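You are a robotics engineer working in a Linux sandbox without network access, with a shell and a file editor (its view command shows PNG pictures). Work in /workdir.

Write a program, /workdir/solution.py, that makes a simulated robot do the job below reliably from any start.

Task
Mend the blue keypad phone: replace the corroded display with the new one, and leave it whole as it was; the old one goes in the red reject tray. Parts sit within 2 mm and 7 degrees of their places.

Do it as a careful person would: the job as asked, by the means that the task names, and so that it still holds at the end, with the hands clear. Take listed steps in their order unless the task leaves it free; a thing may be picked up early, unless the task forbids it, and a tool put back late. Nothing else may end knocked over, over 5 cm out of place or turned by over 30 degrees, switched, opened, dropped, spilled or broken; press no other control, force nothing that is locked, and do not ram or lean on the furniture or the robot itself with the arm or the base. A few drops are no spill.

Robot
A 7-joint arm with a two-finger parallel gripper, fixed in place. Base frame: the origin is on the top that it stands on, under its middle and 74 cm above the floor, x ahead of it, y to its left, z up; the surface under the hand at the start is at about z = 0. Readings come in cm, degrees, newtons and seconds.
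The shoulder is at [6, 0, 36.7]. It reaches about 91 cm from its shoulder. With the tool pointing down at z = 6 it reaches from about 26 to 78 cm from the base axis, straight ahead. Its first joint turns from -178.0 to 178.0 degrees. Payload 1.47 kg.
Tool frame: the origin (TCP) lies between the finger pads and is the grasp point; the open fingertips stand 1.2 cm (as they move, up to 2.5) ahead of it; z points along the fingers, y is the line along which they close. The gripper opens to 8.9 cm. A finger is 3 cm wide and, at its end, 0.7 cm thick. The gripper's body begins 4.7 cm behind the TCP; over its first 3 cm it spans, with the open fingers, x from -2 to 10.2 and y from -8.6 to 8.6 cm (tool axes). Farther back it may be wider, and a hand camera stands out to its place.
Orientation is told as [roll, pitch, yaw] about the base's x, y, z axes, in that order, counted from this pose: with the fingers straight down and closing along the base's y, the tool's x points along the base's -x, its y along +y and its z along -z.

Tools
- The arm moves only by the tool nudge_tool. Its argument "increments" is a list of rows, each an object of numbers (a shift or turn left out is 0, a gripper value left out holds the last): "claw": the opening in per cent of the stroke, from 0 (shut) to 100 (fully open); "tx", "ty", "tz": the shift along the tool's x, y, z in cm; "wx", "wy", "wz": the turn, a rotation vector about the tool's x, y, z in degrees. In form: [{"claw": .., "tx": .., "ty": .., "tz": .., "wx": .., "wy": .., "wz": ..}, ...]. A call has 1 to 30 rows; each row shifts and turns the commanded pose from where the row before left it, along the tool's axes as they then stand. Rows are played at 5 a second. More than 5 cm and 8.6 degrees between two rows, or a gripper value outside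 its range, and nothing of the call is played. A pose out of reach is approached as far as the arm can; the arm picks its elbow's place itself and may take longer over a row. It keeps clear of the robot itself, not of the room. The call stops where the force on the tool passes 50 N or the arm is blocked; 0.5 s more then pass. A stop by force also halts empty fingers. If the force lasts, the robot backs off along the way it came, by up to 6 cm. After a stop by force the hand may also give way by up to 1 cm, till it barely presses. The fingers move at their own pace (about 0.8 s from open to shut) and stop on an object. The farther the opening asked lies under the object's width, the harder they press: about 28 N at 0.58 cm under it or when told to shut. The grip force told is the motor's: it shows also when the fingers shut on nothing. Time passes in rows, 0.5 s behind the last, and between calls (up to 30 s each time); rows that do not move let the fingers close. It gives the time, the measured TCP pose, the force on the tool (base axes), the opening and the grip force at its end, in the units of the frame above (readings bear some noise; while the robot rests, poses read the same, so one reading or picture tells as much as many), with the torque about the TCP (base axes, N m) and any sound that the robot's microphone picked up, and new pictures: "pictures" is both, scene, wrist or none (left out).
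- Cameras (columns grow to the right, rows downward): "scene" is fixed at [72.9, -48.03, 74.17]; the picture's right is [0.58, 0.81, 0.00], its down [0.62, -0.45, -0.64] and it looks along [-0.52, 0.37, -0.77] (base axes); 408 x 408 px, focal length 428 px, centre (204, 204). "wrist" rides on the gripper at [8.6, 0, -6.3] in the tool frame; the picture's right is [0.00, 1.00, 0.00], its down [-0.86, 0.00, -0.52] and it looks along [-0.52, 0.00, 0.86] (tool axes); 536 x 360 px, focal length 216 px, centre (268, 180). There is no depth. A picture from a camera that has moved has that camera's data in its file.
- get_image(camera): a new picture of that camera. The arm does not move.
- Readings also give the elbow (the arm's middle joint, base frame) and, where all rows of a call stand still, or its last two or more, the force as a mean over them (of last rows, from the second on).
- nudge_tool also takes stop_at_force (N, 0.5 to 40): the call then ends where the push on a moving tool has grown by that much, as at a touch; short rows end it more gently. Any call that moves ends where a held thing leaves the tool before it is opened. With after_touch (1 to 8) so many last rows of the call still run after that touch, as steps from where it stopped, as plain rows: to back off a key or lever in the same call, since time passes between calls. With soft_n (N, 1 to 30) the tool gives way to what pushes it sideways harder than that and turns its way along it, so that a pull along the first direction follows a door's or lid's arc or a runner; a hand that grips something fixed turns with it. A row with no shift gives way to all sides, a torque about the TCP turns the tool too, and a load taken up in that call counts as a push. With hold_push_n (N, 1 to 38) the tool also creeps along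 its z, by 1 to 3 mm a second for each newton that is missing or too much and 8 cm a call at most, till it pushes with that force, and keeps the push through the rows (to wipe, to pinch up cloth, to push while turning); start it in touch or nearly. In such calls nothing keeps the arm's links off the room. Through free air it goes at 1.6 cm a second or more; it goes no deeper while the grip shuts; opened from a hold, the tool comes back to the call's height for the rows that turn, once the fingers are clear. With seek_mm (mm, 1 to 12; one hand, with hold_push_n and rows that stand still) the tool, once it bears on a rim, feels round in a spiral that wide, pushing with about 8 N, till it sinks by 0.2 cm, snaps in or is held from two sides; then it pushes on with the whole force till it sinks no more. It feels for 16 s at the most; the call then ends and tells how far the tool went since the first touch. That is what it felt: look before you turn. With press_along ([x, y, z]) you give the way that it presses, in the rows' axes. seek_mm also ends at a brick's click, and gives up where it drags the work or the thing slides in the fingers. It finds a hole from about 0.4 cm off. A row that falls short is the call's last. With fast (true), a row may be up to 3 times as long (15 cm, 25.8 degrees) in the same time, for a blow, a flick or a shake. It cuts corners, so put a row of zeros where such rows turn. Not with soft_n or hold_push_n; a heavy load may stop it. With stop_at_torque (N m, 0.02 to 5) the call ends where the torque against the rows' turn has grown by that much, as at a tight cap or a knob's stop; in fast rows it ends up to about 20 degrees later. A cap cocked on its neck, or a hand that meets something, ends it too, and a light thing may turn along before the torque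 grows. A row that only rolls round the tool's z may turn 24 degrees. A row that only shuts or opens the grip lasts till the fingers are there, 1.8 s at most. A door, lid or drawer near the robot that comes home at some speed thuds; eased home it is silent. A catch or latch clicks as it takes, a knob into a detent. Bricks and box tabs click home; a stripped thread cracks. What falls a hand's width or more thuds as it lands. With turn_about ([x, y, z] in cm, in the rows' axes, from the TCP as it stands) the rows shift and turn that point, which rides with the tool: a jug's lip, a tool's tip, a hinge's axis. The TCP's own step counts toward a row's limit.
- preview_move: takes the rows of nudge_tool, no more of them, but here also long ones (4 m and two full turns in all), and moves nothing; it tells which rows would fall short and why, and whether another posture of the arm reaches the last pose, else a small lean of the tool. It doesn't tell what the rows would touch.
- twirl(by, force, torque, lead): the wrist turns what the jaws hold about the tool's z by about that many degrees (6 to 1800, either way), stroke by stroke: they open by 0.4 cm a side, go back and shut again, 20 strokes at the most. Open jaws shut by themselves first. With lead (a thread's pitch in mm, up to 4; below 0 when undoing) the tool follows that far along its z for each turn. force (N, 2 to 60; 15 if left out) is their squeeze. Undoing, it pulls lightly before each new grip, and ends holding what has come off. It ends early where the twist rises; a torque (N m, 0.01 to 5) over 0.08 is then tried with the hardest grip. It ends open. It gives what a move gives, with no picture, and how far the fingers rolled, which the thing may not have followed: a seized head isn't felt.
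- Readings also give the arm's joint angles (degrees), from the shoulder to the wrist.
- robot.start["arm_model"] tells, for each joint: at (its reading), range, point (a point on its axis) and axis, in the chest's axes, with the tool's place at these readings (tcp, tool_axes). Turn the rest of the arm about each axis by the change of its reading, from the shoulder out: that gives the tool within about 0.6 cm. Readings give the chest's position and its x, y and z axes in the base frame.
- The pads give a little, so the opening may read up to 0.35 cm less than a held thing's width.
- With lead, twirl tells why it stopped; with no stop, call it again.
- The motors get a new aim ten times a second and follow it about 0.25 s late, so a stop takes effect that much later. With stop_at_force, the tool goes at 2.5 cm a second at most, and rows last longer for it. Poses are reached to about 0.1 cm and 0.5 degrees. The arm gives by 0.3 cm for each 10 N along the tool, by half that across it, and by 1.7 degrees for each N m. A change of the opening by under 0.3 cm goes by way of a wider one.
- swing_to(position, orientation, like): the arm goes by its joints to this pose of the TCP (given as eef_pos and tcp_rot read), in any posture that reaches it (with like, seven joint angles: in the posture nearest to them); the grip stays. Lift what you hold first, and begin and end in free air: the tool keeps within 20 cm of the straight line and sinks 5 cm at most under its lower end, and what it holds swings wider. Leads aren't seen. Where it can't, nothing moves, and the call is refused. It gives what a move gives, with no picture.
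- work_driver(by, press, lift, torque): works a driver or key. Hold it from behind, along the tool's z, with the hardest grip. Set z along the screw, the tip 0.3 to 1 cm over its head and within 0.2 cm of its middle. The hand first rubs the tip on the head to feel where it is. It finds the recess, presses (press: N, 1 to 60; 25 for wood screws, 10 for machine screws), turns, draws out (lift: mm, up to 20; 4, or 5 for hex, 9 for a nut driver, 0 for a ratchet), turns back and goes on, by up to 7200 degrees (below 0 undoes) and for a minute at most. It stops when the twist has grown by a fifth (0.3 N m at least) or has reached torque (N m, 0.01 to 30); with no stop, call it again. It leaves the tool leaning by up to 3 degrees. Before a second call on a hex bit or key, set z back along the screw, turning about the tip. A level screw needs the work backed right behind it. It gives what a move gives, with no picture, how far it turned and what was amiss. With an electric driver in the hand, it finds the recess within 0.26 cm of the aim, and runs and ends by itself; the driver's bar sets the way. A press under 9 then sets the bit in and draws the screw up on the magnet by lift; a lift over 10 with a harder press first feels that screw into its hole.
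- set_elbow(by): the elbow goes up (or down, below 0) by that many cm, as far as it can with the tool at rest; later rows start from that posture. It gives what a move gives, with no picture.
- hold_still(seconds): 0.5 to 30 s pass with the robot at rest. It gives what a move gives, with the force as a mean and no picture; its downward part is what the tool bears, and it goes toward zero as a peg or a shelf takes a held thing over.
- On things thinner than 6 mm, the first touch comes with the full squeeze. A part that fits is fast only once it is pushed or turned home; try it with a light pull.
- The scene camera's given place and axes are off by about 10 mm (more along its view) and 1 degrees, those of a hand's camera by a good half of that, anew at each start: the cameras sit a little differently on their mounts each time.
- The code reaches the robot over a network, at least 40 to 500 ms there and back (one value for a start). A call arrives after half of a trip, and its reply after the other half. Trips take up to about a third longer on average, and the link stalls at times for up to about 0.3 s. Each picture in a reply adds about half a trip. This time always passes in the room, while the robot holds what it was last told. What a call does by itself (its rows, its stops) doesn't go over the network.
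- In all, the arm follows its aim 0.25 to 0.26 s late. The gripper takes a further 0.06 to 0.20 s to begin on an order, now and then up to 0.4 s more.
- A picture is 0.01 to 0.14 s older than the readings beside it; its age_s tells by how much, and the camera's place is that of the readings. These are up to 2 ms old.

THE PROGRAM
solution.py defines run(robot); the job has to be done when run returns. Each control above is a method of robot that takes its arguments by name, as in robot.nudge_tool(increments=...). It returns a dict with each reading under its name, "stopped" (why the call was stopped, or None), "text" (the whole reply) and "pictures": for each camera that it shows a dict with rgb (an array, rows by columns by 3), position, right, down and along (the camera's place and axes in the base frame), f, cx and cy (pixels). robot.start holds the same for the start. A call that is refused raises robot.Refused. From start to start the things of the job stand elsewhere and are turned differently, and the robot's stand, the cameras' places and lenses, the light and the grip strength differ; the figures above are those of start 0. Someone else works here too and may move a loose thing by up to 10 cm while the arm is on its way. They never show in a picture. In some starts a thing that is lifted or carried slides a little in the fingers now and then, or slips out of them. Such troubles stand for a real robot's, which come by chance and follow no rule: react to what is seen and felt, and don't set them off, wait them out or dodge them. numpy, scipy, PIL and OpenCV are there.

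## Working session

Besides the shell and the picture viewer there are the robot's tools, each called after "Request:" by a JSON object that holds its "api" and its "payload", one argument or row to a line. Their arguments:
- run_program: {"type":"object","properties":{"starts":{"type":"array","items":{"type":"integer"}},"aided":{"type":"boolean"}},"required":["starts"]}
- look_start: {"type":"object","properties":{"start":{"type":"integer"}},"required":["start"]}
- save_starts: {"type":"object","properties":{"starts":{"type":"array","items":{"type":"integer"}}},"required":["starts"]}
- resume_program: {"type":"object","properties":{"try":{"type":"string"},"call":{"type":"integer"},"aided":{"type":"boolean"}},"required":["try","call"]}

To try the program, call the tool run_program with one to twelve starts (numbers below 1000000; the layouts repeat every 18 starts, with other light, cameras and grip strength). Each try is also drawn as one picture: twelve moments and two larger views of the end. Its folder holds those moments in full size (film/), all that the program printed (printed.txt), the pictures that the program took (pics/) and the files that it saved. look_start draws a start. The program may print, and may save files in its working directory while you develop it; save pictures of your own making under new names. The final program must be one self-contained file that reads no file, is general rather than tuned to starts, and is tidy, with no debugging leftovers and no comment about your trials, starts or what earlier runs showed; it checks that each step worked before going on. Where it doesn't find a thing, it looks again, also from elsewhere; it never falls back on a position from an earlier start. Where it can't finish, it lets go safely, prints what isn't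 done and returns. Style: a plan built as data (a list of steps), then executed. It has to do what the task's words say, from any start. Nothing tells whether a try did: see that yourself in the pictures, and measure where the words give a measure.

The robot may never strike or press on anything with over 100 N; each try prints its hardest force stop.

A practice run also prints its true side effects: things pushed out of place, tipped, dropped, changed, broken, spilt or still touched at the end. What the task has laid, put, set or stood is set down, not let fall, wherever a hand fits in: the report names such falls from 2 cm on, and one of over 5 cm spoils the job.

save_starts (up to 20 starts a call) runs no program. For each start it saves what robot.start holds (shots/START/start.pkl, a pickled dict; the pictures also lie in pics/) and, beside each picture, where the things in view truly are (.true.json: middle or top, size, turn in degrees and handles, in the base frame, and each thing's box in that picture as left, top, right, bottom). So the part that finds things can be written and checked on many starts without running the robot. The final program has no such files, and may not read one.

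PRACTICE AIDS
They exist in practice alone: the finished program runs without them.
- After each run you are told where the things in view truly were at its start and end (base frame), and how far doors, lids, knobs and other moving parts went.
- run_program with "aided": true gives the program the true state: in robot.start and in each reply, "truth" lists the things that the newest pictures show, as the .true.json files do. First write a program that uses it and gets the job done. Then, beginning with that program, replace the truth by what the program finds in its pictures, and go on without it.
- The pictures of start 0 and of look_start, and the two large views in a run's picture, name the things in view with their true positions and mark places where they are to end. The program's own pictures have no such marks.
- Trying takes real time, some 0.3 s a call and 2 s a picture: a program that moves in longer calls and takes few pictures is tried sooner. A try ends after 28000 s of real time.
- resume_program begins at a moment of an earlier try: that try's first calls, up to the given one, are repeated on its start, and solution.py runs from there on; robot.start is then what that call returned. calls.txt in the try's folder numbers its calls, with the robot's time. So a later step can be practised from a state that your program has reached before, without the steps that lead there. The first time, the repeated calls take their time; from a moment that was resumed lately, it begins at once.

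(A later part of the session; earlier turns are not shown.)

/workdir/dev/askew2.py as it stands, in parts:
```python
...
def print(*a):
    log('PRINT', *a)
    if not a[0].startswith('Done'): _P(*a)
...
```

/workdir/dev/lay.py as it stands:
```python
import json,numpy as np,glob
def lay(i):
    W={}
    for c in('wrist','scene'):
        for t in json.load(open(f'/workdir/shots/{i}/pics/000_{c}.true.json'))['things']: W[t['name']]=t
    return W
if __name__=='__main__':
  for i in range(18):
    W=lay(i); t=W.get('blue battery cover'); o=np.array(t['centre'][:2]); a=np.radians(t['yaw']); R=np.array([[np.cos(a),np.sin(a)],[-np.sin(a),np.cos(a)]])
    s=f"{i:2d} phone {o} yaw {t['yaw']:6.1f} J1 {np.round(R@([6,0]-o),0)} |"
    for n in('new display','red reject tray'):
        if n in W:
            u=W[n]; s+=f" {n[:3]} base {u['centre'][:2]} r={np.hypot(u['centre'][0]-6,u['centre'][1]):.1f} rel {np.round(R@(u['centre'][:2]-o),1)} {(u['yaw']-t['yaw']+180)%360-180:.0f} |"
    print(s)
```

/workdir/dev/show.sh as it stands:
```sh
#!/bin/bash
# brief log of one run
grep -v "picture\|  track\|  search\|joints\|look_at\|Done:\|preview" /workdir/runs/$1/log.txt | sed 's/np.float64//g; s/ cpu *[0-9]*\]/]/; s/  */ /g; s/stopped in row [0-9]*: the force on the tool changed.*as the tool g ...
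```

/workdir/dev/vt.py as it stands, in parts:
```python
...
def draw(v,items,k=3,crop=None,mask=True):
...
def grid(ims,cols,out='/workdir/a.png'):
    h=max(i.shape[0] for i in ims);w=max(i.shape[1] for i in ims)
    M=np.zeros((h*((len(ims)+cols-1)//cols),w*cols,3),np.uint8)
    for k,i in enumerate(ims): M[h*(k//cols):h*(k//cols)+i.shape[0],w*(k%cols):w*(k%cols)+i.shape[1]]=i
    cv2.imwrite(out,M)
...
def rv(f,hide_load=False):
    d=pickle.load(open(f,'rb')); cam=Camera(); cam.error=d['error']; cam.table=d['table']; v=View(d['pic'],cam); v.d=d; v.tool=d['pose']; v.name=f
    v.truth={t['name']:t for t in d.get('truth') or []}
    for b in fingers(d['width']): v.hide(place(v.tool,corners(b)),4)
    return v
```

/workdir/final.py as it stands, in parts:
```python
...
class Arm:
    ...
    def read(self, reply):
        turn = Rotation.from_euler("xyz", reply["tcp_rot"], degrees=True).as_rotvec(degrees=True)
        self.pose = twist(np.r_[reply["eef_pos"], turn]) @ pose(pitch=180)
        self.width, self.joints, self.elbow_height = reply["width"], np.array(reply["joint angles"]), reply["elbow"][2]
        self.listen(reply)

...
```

```bash
cd /workdir; dev/show.sh 064_start0 170 | sed -n '/ASKEW/,$p' | head -75; echo; echo ======; dev/show.sh 064_start126 170 | sed -n '/choose circuit board InPhone/,$p' | head -40
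```

```text
[ 192 c120] ASKEW 2.2
[ 195 c123] noted inner housing (-0.02 -13.58 0.00 yaw 0.6 tilt 0.0) TRUE (0.04 -13.54 0.00 yaw 0.7 tilt 0)
[ 199 c125] feel False F 2.5 miss [ 0.03 -0.04 0.04] None
[ 203 c129] reach_in False [ 0.03 0.04 -0.07 -0.09 0.4 -0.16]
[ 205 c130] opening 4.800000000000001 5.4
[ 211 c133] carried to (0.00 0.00 1.90 yaw -0.0 tilt 0.0) at (0.10 -0.08 3.73 yaw -0.1 tilt 0.2)
[ 211 c134] close_up [ 0.12 -0.08 -0. 0.01 0.02 -0.49] vs seen [ 0.22 -0.2 1.82 0.2 -0.11 -0.61] in tool [ 0.09 -0.08 -2.7 0.01 0.02 -0.49] w 5.4
[ 216 c138] lined [ 0.01 0.01 -0.02 -0.2 0.19 -0.11]
[ 218 c139] sink True F 2.5 z 5.12
[ 218 c139] miss [0.06 0.52 0.51] [-0.02 -0.04 0.51 -0.2 0.09 -0.11]
[ 221 c141] close_up [ 0.02 -0.06 -0. 0.01 0.01 -0.04] vs seen [-0.05 -0.02 1.65 -0.19 0.2 -0.16] in tool [ 0.11 -0.14 -2.7 0.01 0.03 -0.53] w 5.4
[ 228 c146] lined [ 0.01 -0.02 -0.01 -0.29 -0.2 -0.16]
[ 230 c147] sink True F 2.5 z 5.10
[ 230 c147] miss [0.03 0.51 0.49] [-0.02 -0.01 0.49 -0.29 -0.1 -0.06]
[ 233 c149] close_up [-0.02 0.06 -0. 0. 0.02 0.06] vs seen [-0.12 0.07 1.59 -0.19 0.02 -0.09] in tool [ 0.09 -0.07 -2.71 0.02 0.05 -0.47] w 5.4
[ 237 c152] lined [-0.03 0.01 0. 0.22 -0.28 0.01]
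[ 239 c153] sink True F 2.5 z 5.08
[ 239 c153] miss [0.07 0.5 0.46] [ 0.06 0.03 0.46 0.22 -0.28 0.01]
[ 242 c155] close_up [ 0.03 -0.01 -0. 0.01 0.01 -0.01] vs seen [-0.02 -0. 1.63 0.22 -0.17 0. ] in tool [ 0.12 -0.08 -2.71 0.02 0.06 -0.47] w 5.4
[ 244 c157] lined [ 0.02 0.01 -0.03 -0.18 0.13 0. ]
[ 246 c158] sink True F 2.5 z 5.10
[ 246 c158] miss [0.05 0.49 0.48] [ 0.03 -0.04 0.48 -0.18 0.03 0. ]
[ 253 c161] carried to (0.00 -13.50 0.00 yaw -0.0 tilt 0.0) at (0.07 -13.50 3.07 yaw 0.0 tilt 0.3)
[ 255 c162] feel True F 2.5 miss [0.01 0.03 0.42] (0.02 -13.46 0.42 yaw 0.0 tilt 0.3)
[ 258 c165] noted inner housing (-0.17 -13.41 0.00 yaw 0.4 tilt 0.0) TRUE (-0.16 -13.34 0.00 yaw -0.3 tilt 0)
[ 258 c165] PRINT Trying again: the inner housing does not go into its seat.
[ 268 c171] noted circuit board (-0.02 0.08 2.50 yaw 0.1 tilt 0.0) TRUE (0.11 0.06 2.50 yaw -0.3 tilt 0)
[ 276 c172] choose circuit board InPhone ((4.5, -0.35, 0, 0.0, False, 0, 0, False, 0.0), 5.5, 'psi 19', 'InPhone')
[ 279 c175] noted circuit board (-0.03 0.07 2.50 yaw -0.1 tilt 0.0) TRUE (0.11 0.06 2.50 yaw -0.3 tilt 0)
[ 284 c177] feel False F 2.5 miss [-0.06 -0.05 0.09] None
[ 285 c178] reach_in False [-0.06 0.05 -0. -0.1 0.1 0.05]
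[ 287 c179] opening 3.9 4.47
[ 291 c182] carried to (0.00 0.00 2.50 yaw -0.0 tilt 0.0) at (-0.01 0.04 3.51 yaw -0.1 tilt 0.1)
[ 291 c183] close_up [ 0.01 -0.05 0.01 -0.01 0.06 0.06] vs seen [-0.03 -0.05 1.01 -0.1 -0.1 0.06] in tool [ 0.07 -0.05 -2.01 -0.01 0.06 0.06] w 4.47
[ 296 c187] lined [0. 0. 0.05 0.2 0.3 0.06]
[ 298 c188] sink True F 2.5 z 4.53
[ 298 c188] miss [0.05 0.05 0.01] [0.03 0.02 0.01 0.2 0.3 0.06]
[ 300 c190] close_up [0.05 0.02 0.01 0. 0.05 0.03] vs seen [0.05 0.02 0.01 0. 0.05 0.03] in tool [ 0.09 -0.06 -2. -0.2 -0.2 0.03] w 5.5
[ 300 c190] miss [0.06 0.02 0.01] [0.05 0.02 0.01 0. 0.05 0.03]
[ 302 c192] noted circuit board (0.07 0.07 2.50 yaw -0.1 tilt 0.0) TRUE (0.11 0.06 2.50 yaw -0.3 tilt 0)
[ 304 c193] choose inner housing InPhone ((5.4, 0.4, 0, 0.0, False, 0, 0, False, 0.0), 6.4, 'psi 40', 'InPhone')
[ 307 c196] noted inner housing (-0.13 -13.41 0.00 yaw 0.3 tilt 0.0) TRUE (-0.16 -13.34 0.00 yaw -0.3 tilt 0)
[ 311 c198] feel False F 2.5 miss [-0.07 0.06 0.16] None
[ 312 c199] reach_in False [-0.06 -0.05 -0.01 -0.1 0.1 -0.11]
[ 314 c200] opening 4.800000000000001 5.41
[ 320 c203] EVENT None ['heard: pop']
[ 324 c205] feel True F 2.5 miss [ 0.03 -0.01 0.76] (-0.50 -12.74 0.76 yaw 0.8 tilt 1.0)
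[ 326 c207] PRINT Trying again: the hand did not get where it was sent.
[ 334 c213] noted inner housing (-0.54 -12.70 0.00 yaw 1.4 tilt 0.0) TRUE (-0.56 -12.74 0.00 yaw 0.7 tilt 0)
[ 351 c222] noted circuit board (-0.03 -6.77 1.42 yaw 0.2 tilt 11.7) TRUE (0.07 -6.74 0.90 yaw -0.3 tilt 11)
[ 359 c223] choose circuit board InPhone ((2.6, 0.12, -1.0, -0.6, False, 0, 0, True, 3.5), 3.1, 'psi 32', 'OnBattery')
[ 364 c227] noted circuit board (0.01 -6.75 1.44 yaw 0.2 tilt 11.8) TRUE (0.07 -6.74 0.90 yaw -0.3 tilt 11)
[ 368 c229] feel True F 2.5 miss [ 0.07 0. -0.11] None
[ 370 c230] opening 2.0 2.62
[ 375 c233] carried to (1.25 -12.65 2.00 yaw 1.4 tilt 0.0) at (1.32 -12.69 3.16 yaw 1.3 tilt 0.1)
[ 377 c234] feel True F 2.5 miss [0.02 0.08 0.15] (1.28 -12.58 2.15 yaw 1.3 tilt 0.1)
[ 381 c237] noted circuit board (1.27 -12.62 2.00 yaw 1.7 tilt 0.0) TRUE (1.44 -12.55 2.00 yaw 1.7 tilt 0)
[ 383 c238] choose circuit board InPhone ((4.5, -0.35, 0, 0.0, False, 0, 0, False, 0.0), 5.5, 'psi 39', 'InPhone')
[ 385 c241] noted circuit board (1.29 -12.63 2.00 yaw 1.6 tilt 0.0) TRUE (1.44 -12.55 2.00 yaw 1.7 tilt 0)
[ 389 c243] feel False F 2.5 miss [-0.09 0.06 0.04] None
[ 393 c247] reach_in False [-0.15 0.06 0.07 0. -0.1 0.29]
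[ 395 c248] opening 3.9 4.46
[ 400 c251] carried to (0.00 0.00 2.50 yaw -0.0 tilt 0.0) at (-0.10 0.02 3.67 yaw 0.3 tilt 0.1)
[ 400 c252] close_up [ 0.01 -0.07 -0.01 0.01 -0.05 0.27] vs seen [-0.12 -0.09 1.15 -0.09 -0.11 0.67] in tool [ 0.16 -0.07 -1.96 0.01 -0.05 0.27] w 4.46
[ 404 c255] lined [-0.01 0.01 0.02 -0.09 -0.11 -0.23]
[ 407 c256] sink False F 2.5 z 4.12
[ 407 c256] miss [ 0.06 -0.34 -0.35] [-0. 0.04 -0.35 -0.09 -0.11 -0.23]
[ 408 c258] close_up [-0.04 0.09 -0.84 0.08 0.05 0.03] vs seen [-0.04 0.09 -0.84 0.08 0.05 0.03] in tool [ 0.12 -0.03 -2.44 0.18 0.1 0.54] w 5.54
[ 408 c258] miss [ 0.1 -0.83 -0.84] [-0.04 0.09 -0.84 0.08 0.05 0.03]
[ 411 c260] noted circuit board (-0.00 0.11 1.73 yaw -0.1 tilt 0.2) TRUE (0.11 0.16 1.60 yaw -0.3 tilt 0)
[ 413 c261] choose inner housing InPhone ((5.4, 0.4, 0, 0.0, False, 0, 0, False, 0.0), 6.4, 'psi 40', 'InPhone')
[ 416 c264] noted inner housing (-0.52 -12.74 0.00 yaw 1.3 tilt 0.0) TRUE (-0.46 -12.74 0.00 yaw 0.7 tilt 0)
[ 419 c266] feel False F 2.5 miss [ 0.11 -0.05 0.09] None
[ 421 c268] reach_in False [ 0.02 0.02 -0.01 0.1 -0.3 0.17]
[ 424 c269] opening 4.800000000000001 5.4

======
[ 171 c 89] choose circuit board InPhone ((4.5, -0.35, 0, 0.0, False, 0, 0, False, 0.0), 5.5, 'psi 38', 'InPhone')
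[ 175 c 92] noted circuit board (1.75 -13.53 2.00 yaw 0.4 tilt 0.0) TRUE (1.79 -13.57 2.00 yaw 0.8 tilt 0)
[ 180 c 94] feel False F 2.5 miss [-0.01 -0.01 0.17] None
[ 181 c 95] reach_in False [ 0.01 0.06 -0.01 0.2 0.1 -0.13]
[ 183 c 96] opening 3.9 4.46
[ 190 c 99] EVENT stopped in row 7: the held thing left the tool []
[ 192 c101] PRINT Trying again: the part slipped out of the fingers.
[ 204 c108] noted circuit board (0.06 -0.39 2.50 yaw 0.3 tilt 0.0) TRUE (0.13 -0.37 2.40 yaw -0.2 tilt 3)
[ 212 c109] choose circuit board InPhone ((2.6, 0.12, -1.0, -0.6, False, 0, 0, True, 3.5), 3.1, 'psi 22', 'OnBattery')
[ 215 c112] noted circuit board (0.03 -0.35 2.50 yaw 1.0 tilt 0.0) TRUE (0.13 -0.37 2.40 yaw -0.2 tilt 3)
[ 220 c114] feel True F 2.5 miss [-0.01 -0.06 0.25] None
[ 224 c117] PRINT Trying again: the fingers did not close on the circuit board.
[ 236 c124] noted circuit board (0.10 -0.42 2.50 yaw 1.1 tilt 0.0) TRUE (0.13 -0.47 2.40 yaw -0.2 tilt 3)
[ 244 c125] choose circuit board InPhone ((2.6, 0.12, -1.0, -0.6, False, 0, 0, True, 2.5), 3.6, 'psi 23', 'OnBattery')
[ 248 c128] noted circuit board (0.05 -0.43 2.50 yaw 0.9 tilt 0.0) TRUE (0.13 -0.47 2.40 yaw -0.2 tilt 3)
[ 252 c130] feel True F 2.5 miss [ 0.12 -0.16 0.22] None
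[ 257 c133] PRINT Trying again: the fingers did not close on the circuit board.
[ 269 c140] noted circuit board (0.11 -0.48 2.50 yaw 1.1 tilt 0.0) TRUE (0.23 -0.47 2.40 yaw 0.8 tilt 3)
[ 277 c141] choose circuit board InPhone ((2.6, 0.12, -1.0, -0.6, False, 0, 0, True, 2.5), 3.6, 'psi -157', 'OnBattery')
[ 290 c148] noted circuit board (0.15 -0.46 2.50 yaw 0.3 tilt 0.0) TRUE (0.23 -0.47 2.40 yaw 0.8 tilt 3)
[ 295 c150] feel True F 2.5 miss [ 0.05 -0.04 0.21] None
[ 299 c153] PRINT Trying again: the fingers did not close on the circuit board.
[ 300 c154] ELBOW [ 12. 16. -24. 158. 45. 10. 125.] 63.29 -> [ 12. 17. -23. 158. 45. 10. 125.] [19.11, 0.75, 63.29] [-0.04 0.01 0.02]
[ 311 c159] swing [-21. 0. 0. 160. 0. 20. 0.] [-21. -31. -0. 147. 0. 65. 0.] 
[ 322 c166] noted circuit board (0.14 -0.86 2.50 yaw 1.8 tilt 0.0) TRUE (0.23 -0.87 2.50 yaw 0.8 tilt 2)
[ 330 c167] choose circuit board InPhone ((2.6, 0.12, -1.0, -0.6, False, 0, 0, True, 2.5), 3.6, 'psi 24', 'OnBattery')
[ 337 c172] noted circuit board (0.08 -0.88 2.50 yaw 1.7 tilt 0.0) TRUE (0.23 -0.87 2.50 yaw 0.8 tilt 2)
[ 342 c174] feel True F 2.5 miss [ 0.08 -0.03 0.04] None
[ 344 c175] opening 2.0 2.95
[ 346 c177] PRINT Trying again: the fingers did not close on the circuit board.
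[ 358 c184] noted circuit board (0.18 -0.79 2.50 yaw 2.6 tilt 0.0) TRUE (0.23 -0.77 2.50 yaw 2.8 tilt 2)
[ 366 c185] choose circuit board InPhone ((2.6, 0.12, -1.0, -0.6, False, 0, 0, True, 2.5), 3.6, 'psi -155', 'OnBattery')
[ 379 c192] noted circuit board (0.25 -0.76 2.50 yaw 2.3 tilt 0.0) TRUE (0.23 -0.77 2.50 yaw 2.8 tilt 2)
[ 384 c194] feel True F 2.5 miss [-0.01 -0. 0.02] None
[ 386 c195] opening 2.0 2.96
[ 389 c197] PRINT Trying again: the fingers did not close on the circuit board.
[ 407 c207] noted circuit board (0.15 -0.62 2.50 yaw 2.9 tilt 0.0) TRUE (0.23 -0.57 2.50 yaw 2.8 tilt 2)
[ 415 c208] choose circuit board InPhone ((2.6, 0.12, -1.0, -0.6, False, 0, 0, True, 2.5), 3.6, 'psi 25', 'OnBattery')
[ 418 c211] noted circuit board (0.12 -0.59 2.50 yaw 3.2 tilt 0.0) TRUE (0.23 -0.57 2.50 yaw 2.8 tilt 2)
[ 424 c213] feel True F 2.5 miss [0.02 0.06 0. ] None
```

```bash
cd /workdir && for s in 162 29 18; do echo == $s; dev/show.sh 064_start$s 190 | grep -B14 "slid too far" | head -16; done; grep -n ASKEW runs/064_start0/log.txt; cat dev/show.sh
```

```text
== 162
[ 454 c298] feel True F 2.5 miss [0.1 0.02 0.44] (0.10 -13.48 0.44 yaw 0.2 tilt 0.2)
[ 457 c301] noted inner housing (-0.02 -13.54 0.00 yaw 0.1 tilt 0.0) TRUE (0.02 -13.58 0.00 yaw -0.3 tilt 0)
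[ 457 c301] PRINT Trying again: the inner housing does not go into its seat.
[ 468 c308] noted circuit board (-0.03 -0.06 2.50 yaw 1.2 tilt 0.0) TRUE (0.08 -0.08 2.40 yaw 0.7 tilt 4)
[ 475 c309] choose circuit board InPhone ((4.5, -0.35, 0, 0.0, False, 0, 0, False, 0.0), 5.5, 'psi 21', 'InPhone')
[ 478 c312] noted circuit board (-0.09 -0.05 2.50 yaw 0.7 tilt 0.0) TRUE (0.08 -0.08 2.40 yaw 0.7 tilt 4)
[ 482 c314] feel False F 2.5 miss [-0.05 -0.07 0.14] None
[ 484 c316] reach_in False [-0.02 0.08 -0.01 0. -0. -0.12]
[ 486 c317] opening 3.9 4.51
[ 490 c320] carried to (0.00 0.00 2.50 yaw 0.0 tilt 0.0) at (0.02 -0.02 3.55 yaw -0.2 tilt 0.0)
[ 490 c321] close_up [ 0.11 0.03 0.17 2.93 -0.12 0.47] vs seen [ 0.1 -0.03 1.21 2.92 -0.17 0.3 ] in tool [ 0.14 0.03 -1.86 2.93 -0.12 0.47] w 4.51
[ 492 c322] carried to (1.78 -13.53 2.00 yaw 0.1 tilt 0.0) at (1.79 -13.58 3.76 yaw 0.1 tilt 0.3)
[ 495 c323] feel True F 2.5 miss [0.05 0.04 0.11] (1.83 -13.50 2.11 yaw 0.2 tilt 0.1)
[ 498 c326] noted circuit board (1.81 -13.50 2.00 yaw 0.2 tilt 0.0) TRUE (1.92 -13.49 2.00 yaw -0.3 tilt 0)
[ 498 c326] PRINT Trying again: the circuit board has slid too far in the fingers.
== 29
[ 536 c282] feel True F 2.5 miss [ 0.11 -0.04 0.39] (0.11 -13.53 0.39 yaw -0.2 tilt 0.2)
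[ 540 c285] noted inner housing (-0.05 -13.46 0.00 yaw -0.0 tilt 0.0) TRUE (-0.03 -13.38 0.00 yaw -0.2 tilt 0)
[ 540 c285] PRINT Trying again: the inner housing does not go into its seat.
[ 551 c291] noted circuit board (-0.22 0.01 2.50 yaw 0.6 tilt 0.0) TRUE (-0.09 0.02 2.40 yaw -0.2 tilt 3)
[ 559 c292] choose circuit board InPhone ((4.5, -0.35, 0, 0.0, False, 0, 0, False, 0.0), 5.5, 'psi -6', 'InPhone')
[ 563 c295] noted circuit board (-0.29 0.01 2.50 yaw 0.3 tilt 0.0) TRUE (-0.09 0.02 2.40 yaw -0.2 tilt 3)
[ 568 c297] feel False F 2.5 miss [0.06 0.03 0.06] None
[ 570 c298] reach_in False [ 0.08 -0.01 0.03 -0.1 -0.1 -0.18]
[ 572 c299] opening 3.9 4.49
[ 577 c302] carried to (-0.00 0.00 2.50 yaw 0.0 tilt 0.0) at (0.03 0.02 3.66 yaw -0.2 tilt 0.1)
[ 577 c303] close_up [ 0.09 -0. 0.17 2.6 -1.36 0.26] vs seen [ 0.15 0.02 1.33 2.5 -1.31 0.14] in tool [ 0.01 -0. -1.82 2.6 -1.36 0.26] w 4.49
[ 580 c304] carried to (1.75 -13.46 2.00 yaw -0.0 tilt 0.0) at (1.83 -13.40 3.83 yaw 0.2 tilt 0.3)
[ 583 c305] feel True F 2.5 miss [-0.04 -0.12 0.13] (1.71 -13.58 2.13 yaw 0.2 tilt 0.3)
[ 587 c308] noted circuit board (1.68 -13.60 2.00 yaw 0.2 tilt 0.0) TRUE (1.87 -13.59 2.00 yaw -0.2 tilt 0)
[ 587 c308] PRINT Trying again: the circuit board has slid too far in the fingers.
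== 18
[ 559 c287] carried to (-0.00 -13.50 0.00 yaw 0.0 tilt 0.0) at (0.08 -13.66 3.15 yaw -0.1 tilt 0.3)
[ 562 c288] feel True F 2.5 miss [-0.03 0.09 0.43] (-0.02 -13.42 0.43 yaw -0.1 tilt 0.3)
[ 565 c291] noted inner housing (-0.28 -13.35 0.00 yaw 0.8 tilt 0.0) TRUE (-0.22 -13.41 0.00 yaw 0.5 tilt 0)
[ 565 c291] PRINT Trying again: the inner housing does not go into its seat.
[ 579 c298] noted circuit board (-0.29 0.16 2.50 yaw 0.0 tilt 0.0) TRUE (-0.11 0.09 2.50 yaw -1.5 tilt 3)
[ 588 c299] choose circuit board InPhone ((4.5, -0.35, -1.2, 0.0, False, 0, 0, False, 1.2), 5.5, 'psi 20', 'InPhone')
[ 592 c302] noted circuit board (-0.19 0.12 2.76 yaw -0.5 tilt 1.7) TRUE (-0.11 0.09 2.50 yaw -1.5 tilt 3)
[ 598 c304] feel False F 2.5 miss [ 0.02 0.07 -0.31] None
[ 600 c305] opening 3.9 4.45
[ 606 c308] carried to (0.00 0.00 2.50 yaw 0.0 tilt 0.0) at (-0.01 -0.00 3.62 yaw 0.2 tilt 0.4)
[ 606 c309] close_up [ 0.02 0.04 -0. 0.01 -0.07 0.23] vs seen [-0.02 0.03 1.11 0.21 0.18 0.64] in tool [ 1.2 0.04 -1.72 0.01 -0.07 0.23] w 4.45
[ 612 c311] carried to (1.52 -13.33 2.00 yaw 0.8 tilt 0.0) at (1.64 -13.27 3.73 yaw 1.0 tilt 0.3)
[ 614 c312] feel True F 2.5 miss [ 0.01 -0. 0.11] (1.55 -13.33 2.12 yaw 1.0 tilt 0.3)
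[ 618 c315] noted circuit board (1.53 -13.27 2.00 yaw 0.7 tilt 0.0) TRUE (1.68 -13.33 2.00 yaw 0.5 tilt 0)
[ 618 c315] PRINT Trying again: the circuit board has slid too far in the fingers.
160:[  192 c120 cpu  38] ASKEW 2.2
#!/bin/bash
# brief log of one run
grep -v "picture\|  track\|  search\|joints\|look_at\|Done:\|preview" /workdir/runs/$1/log.txt | sed 's/np.float64//g; s/ cpu *[0-9]*\]/]/; s/  */ /g; s/stopped in row [0-9]*: the force on the tool changed.*as the tool got//; s/; the commanded pose is now the measured one//' | cut -c1-${2:-200}
```

```bash
cd /workdir && sed -n '/ c200 /,/ c213 /p' runs/064_start0/log.txt | cut -c1-260 | head -30; cd dev; cat > /tmp/v.py <<'E'
exec(open('/workdir/dev/vt.py').read())
R='/workdir/runs/064_start0/'
fs=[f for f in sorted(glob.glob(R+'*.pkl')) if 190<=int(f[-7:-4])<=222]
ims=[]
for f in fs:
    v=rv(f); print(f[-7:],v.tool[:3,3],[(k[:12],t['centre'],t['tilt']) for k,t in v.truth.items() if any(s in k for s in('housing','board','fascia'))])
    ims.append(draw(v,[],k=1,mask=False))
grid(ims[:8],4)
E
python /tmp/v.py; grep -n "^2[23][0-9] " ../runs/064_start0/calls.txt | tr '\n' ' '; ls ../runs/064_start0/film
```

```text
[  314 c200 cpu  55]     opening 4.800000000000001 5.41
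[  320 c203 cpu  55]       EVENT None ['heard: pop']
[  324 c205 cpu  56]     feel True F 2.5 miss [ 0.03 -0.01  0.76] (-0.50 -12.74 0.76 yaw 0.8 tilt 1.0)
[  326 c207 cpu  56] PRINT Trying again: the hand did not get where it was sent.
[  328 c208 cpu  56]       joints [-34.   7.  -4. 156.   2.  18. -10.]
[  330 c210 cpu  56]       picture wrist 
[  330 c210 cpu  56]   look_at (-0.50 -12.74 0.00 yaw -0.3 tilt 0.0) 10 ('(-2.47 -10.62 10.04 yaw -30.4 tilt 0.4)', 'psi 8')
[  330 c210 cpu  57]     search grey inner housing 0.97 (-0.49 -12.80 0.13 yaw 1.2 tilt 1.5) 0.63 (3.92 -12.69 0.09 yaw -178.8 tilt 1.0) 0.42 (2.15 -14.93 0.92 yaw 88.2 tilt 28.3) TRUE (-0.56 -12.74 0.00 yaw 0.7 tilt 0)
[  330 c210 cpu  57]     track grey inner housing 1 q 0.97 (-0.50 -12.79 0.13 yaw 1.2 tilt 1.3) from (-0.50 -12.74 0.00 yaw 0.8 tilt 0.0) TRUE (-0.56 -12.74 0.00 yaw 0.7 tilt 0)
[  333 c211 cpu  57]       joints [-34.   5. -10. 159.   2.  16.  13.]
[  334 c213 cpu  57]       picture wrist 
190.pkl [35.   -9.96  4.52] [('red circuit ', [35.1, -10.0, 2.7], 0), ('phone fascia', [35.0, -10.0, 2.2], 0), ('grey inner h', [34.9, -23.4, 0.9], 0), ('small parts ', [54.2, -9.5, 0.7], 0)]
192.pkl [ 34.95 -10.01   8.  ] [('red circuit ', [35.1, -10.0, 2.7], 0), ('phone fascia', [35.0, -10.0, 2.2], 0), ('grey inner h', [34.9, -23.4, 0.9], 0), ('small parts ', [54.2, -9.5, 0.7], 0)]
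196.pkl [ 34.99 -23.51   6.06] [('red circuit ', [35.1, -10.0, 2.7], 0), ('phone fascia', [35.0, -10.0, 2.2], 0), ('grey inner h', [34.9, -23.4, 0.9], 0), ('small parts ', [54.2, -9.5, 0.7], 0)]
210.pkl [ 32.58 -20.69  10.04] [('red circuit ', [35.1, -16.8, 1.5], 11), ('phone fascia', [35.0, -16.7, 1.1], 11), ('grey inner h', [34.5, -22.8, 0.9], 0), ('small parts ', [54.2, -9.5, 0.7], 0)]
213.pkl [ 28.62 -22.92  10.  ] [('red circuit ', [35.1, -16.8, 1.5], 11), ('phone fascia', [35.0, -16.7, 1.1], 11), ('grey inner h', [34.5, -22.8, 0.9], 0), ('small parts ', [54.2, -9.5, 0.7], 0)]
216.pkl [ 33.01 -10.04  10.  ] [('red circuit ', [35.1, -16.8, 1.5], 11), ('phone fascia', [35.0, -16.7, 1.1], 11), ('grey inner h', [34.5, -22.8, 0.9], 0), ('small parts ', [54.2, -9.5, 0.7], 0)]
219.pkl [ 32.99 -14.83   9.99] [('red circuit ', [35.1, -16.8, 1.5], 11), ('phone fascia', [35.0, -16.7, 1.1], 11), ('grey inner h', [34.5, -22.8, 0.9], 0), ('small parts ', [54.2, -9.5, 0.7], 0)]
222.pkl [ 29.07 -16.87  10.05] [('red circuit ', [35.1, -16.8, 1.5], 11), ('phone fascia', [35.0, -16.7, 1.1], 11), ('grey inner h', [34.5, -22.8, 0.9], 0), ('small parts ', [54.2, -9.5, 0.7], 0)]
220:220 299.5 s nudge_tool 221:221 299.6 s get_image 222:222 302.2 s nudge_tool 223:223 302.3 s get_image 224:224 304.3 s nudge_tool 225:225 304.4 s preview_move 226:226 304.5 s preview_move 227:227 305.5 s nudge_tool 228:228 306.9 s nudge_tool 229:229 307.0 s get_image 230:230 308.7 s nudge_tool 231:231 310.9 s nudge_tool 232:232 311.9 s nudge_tool 233:233 313.9 s nudge_tool 234:234 316.2 s nudge_tool 235:235 317.8 s nudge_tool 236:236 317.9 s preview_move 237:237 319.9 s nudge_tool 238:238 320.6 s preview_move 239:239 322.4 s nudge_tool 00_0s.png
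01_25s.png
02_59s.png
03_84s.png
04_124s.png
05_154s.png
06_216s.png
07_276s.png
08_381s.png
09_471s.png
10_615s.png
11_650s.png
```

View /workdir/a.png

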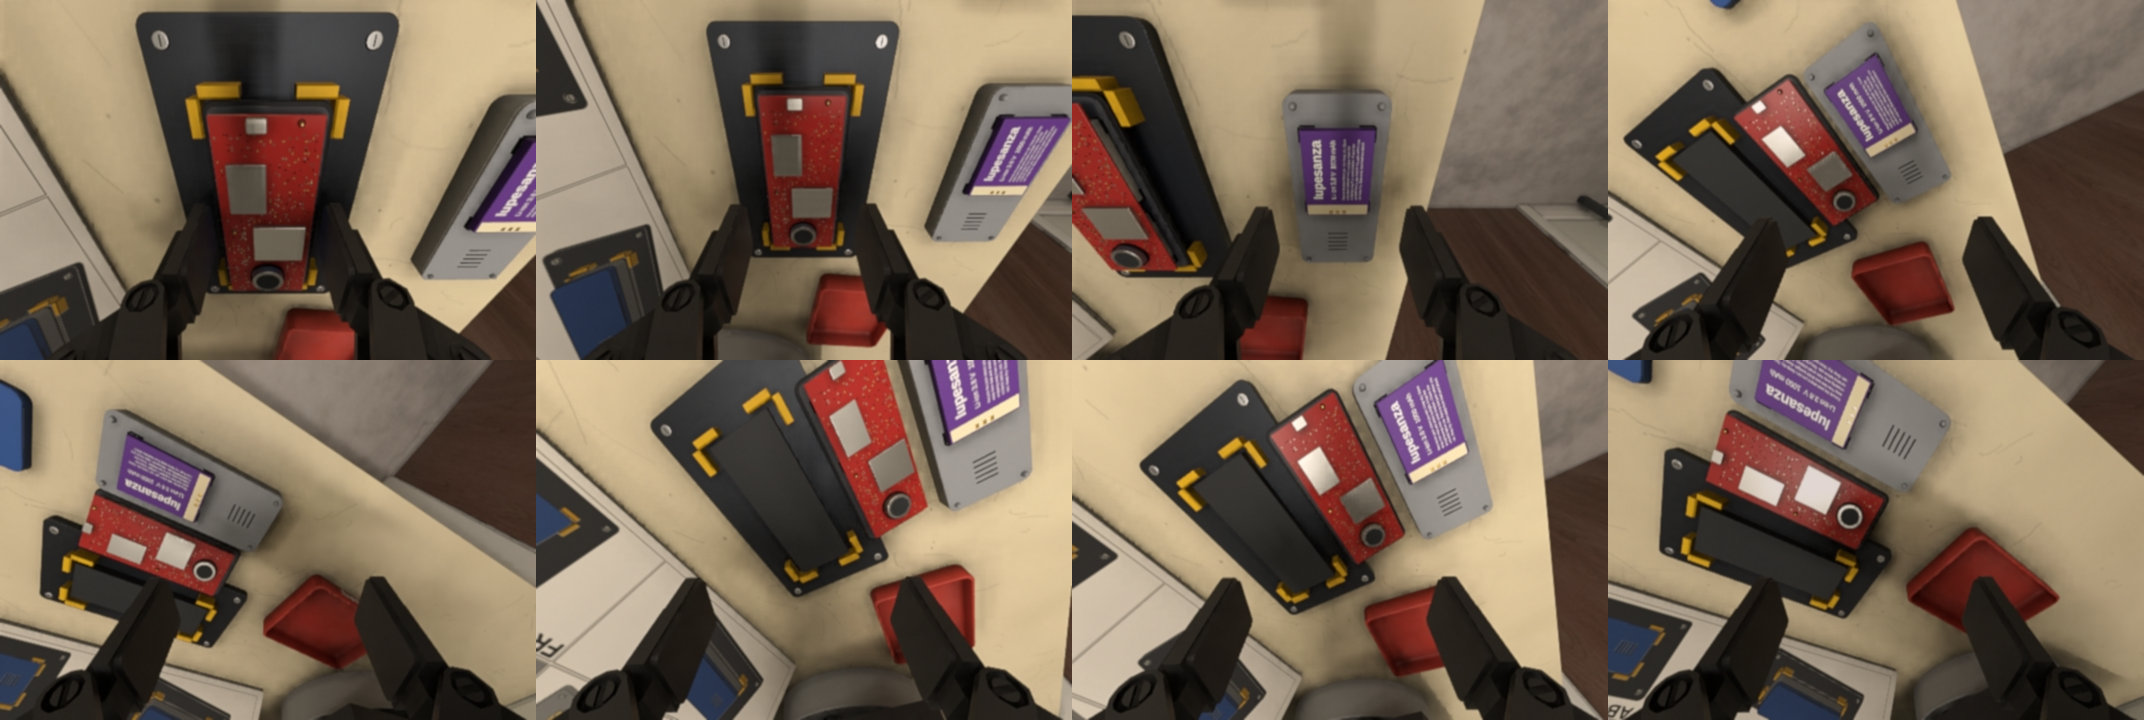

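```bash
cd /workdir && grep -B12 "did not get where" runs/064_start18/log.txt | grep -v "track\|search" | cut -c1-200 | tail -12; grep -n "def collides" -A22 src/p3.py; grep -n "failed_tools" src/*.py
```

```text
[  679 c350 cpu  85]       joints [ -5.   6. -33. 158.  11.  16. -19.]
[  680 c352 cpu  85]       picture wrist 
[  680 c352 cpu  85]   look_at (-2.19 -13.30 2.09 yaw -0.5 tilt 0.0) 10 ('(-4.36 -11.16 10.03 yaw -30.3 tilt 0.3)', 'psi 11')
[  686 c354 cpu  86]       joints [ 17.  10. -14. 132.   4.  38.  -0.]
[  687 c356 cpu  86]       picture wrist 
[  687 c356 cpu  86]   look_at (20.00 14.00 0.00 yaw -0.5 tilt 0.0) 18 ('(15.98 11.96 17.99 yaw -0.3 tilt 0.2)', 'psi -2')
[  697 c359 cpu  87]       EVENT stopped in row 2: the arm was blocked (forearm on something outside); the commanded pose is now the measured one ['the forearm leant on something, up to 134 N']
[  698 c360 cpu  87] PRINT Trying again: the hand did not get where it was sent.
42:def collides(frames, extents, obstacles, margin=0.0):
43-    """For each frame, whether a box that rides on it meets an obstacle (separating axis test)."""
44-    riders = boxes(frames, extents, margin)
45-    sizes = [np.einsum("kij,kj->ki", np.abs(group.axes), group.halves) for group in (riders, obstacles)]
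46-    gaps = obstacles.centres - riders.centres[:, None]
47-    i, j = np.nonzero((np.abs(gaps) < sizes[0][:, None] + sizes[1]).all(axis=2))
48-    own, other = riders.axes[i].swapaxes(1, 2), obstacles.axes[j].swapaxes(1, 2)
49-    axes = np.concatenate([own, other, np.cross(own[:, :, None], other[:, None]).reshape(-1, 9, 3)], axis=1)
50-    depth = (np.abs(axes @ riders.axes[i]) @ riders.halves[i][..., None]
51-             + np.abs(axes @ obstacles.axes[j]) @ obstacles.halves[j][..., None]
52-             - np.abs(axes @ gaps[i, j][..., None]))
53-    hit = np.zeros(len(riders.centres), bool)
54-    hit[i[(depth > -1e-9).all(axis=(1, 2))]] = True
55-    return hit.reshape(-1, len(extents)).any(axis=1)
56-
57-
58-def in_reach(frames):
59-    """Whether the arm can fold enough for each tool pose, without its elbow sticking far out behind."""
60-    upper_arm, forearm, hand, wrist_offset = 29.8, 35.1, 24.7, 7.6
61-    axis = frames[:, :3, 2]
62-    wrist = frames[:, :3, 3] - hand * axis - SHOULDER
63-    aside = wrist - axis * (wrist * axis).sum(axis=1, keepdims=True)
64-    wrist -= wrist_offset * aside / np.linalg.norm(aside, axis=1, keepdims=True)
src/p4.py:68:        self.failed_tools, self.dead_ends = [], []
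src/p4.py:150:                for failed in part.failed_tools:
src/p5.py:116:            thing.failed_tools.clear()
src/p5.py:302:        part.failed_tools.append(expected @ grasp.frame)
src/p5.py:321:        part.failed_tools.clear()
src/p5.py:449:        part.failed_tools.clear()
src/p5.py:510:            stubborn = part.may_slide() and len(part.failed_tools) > 2
```

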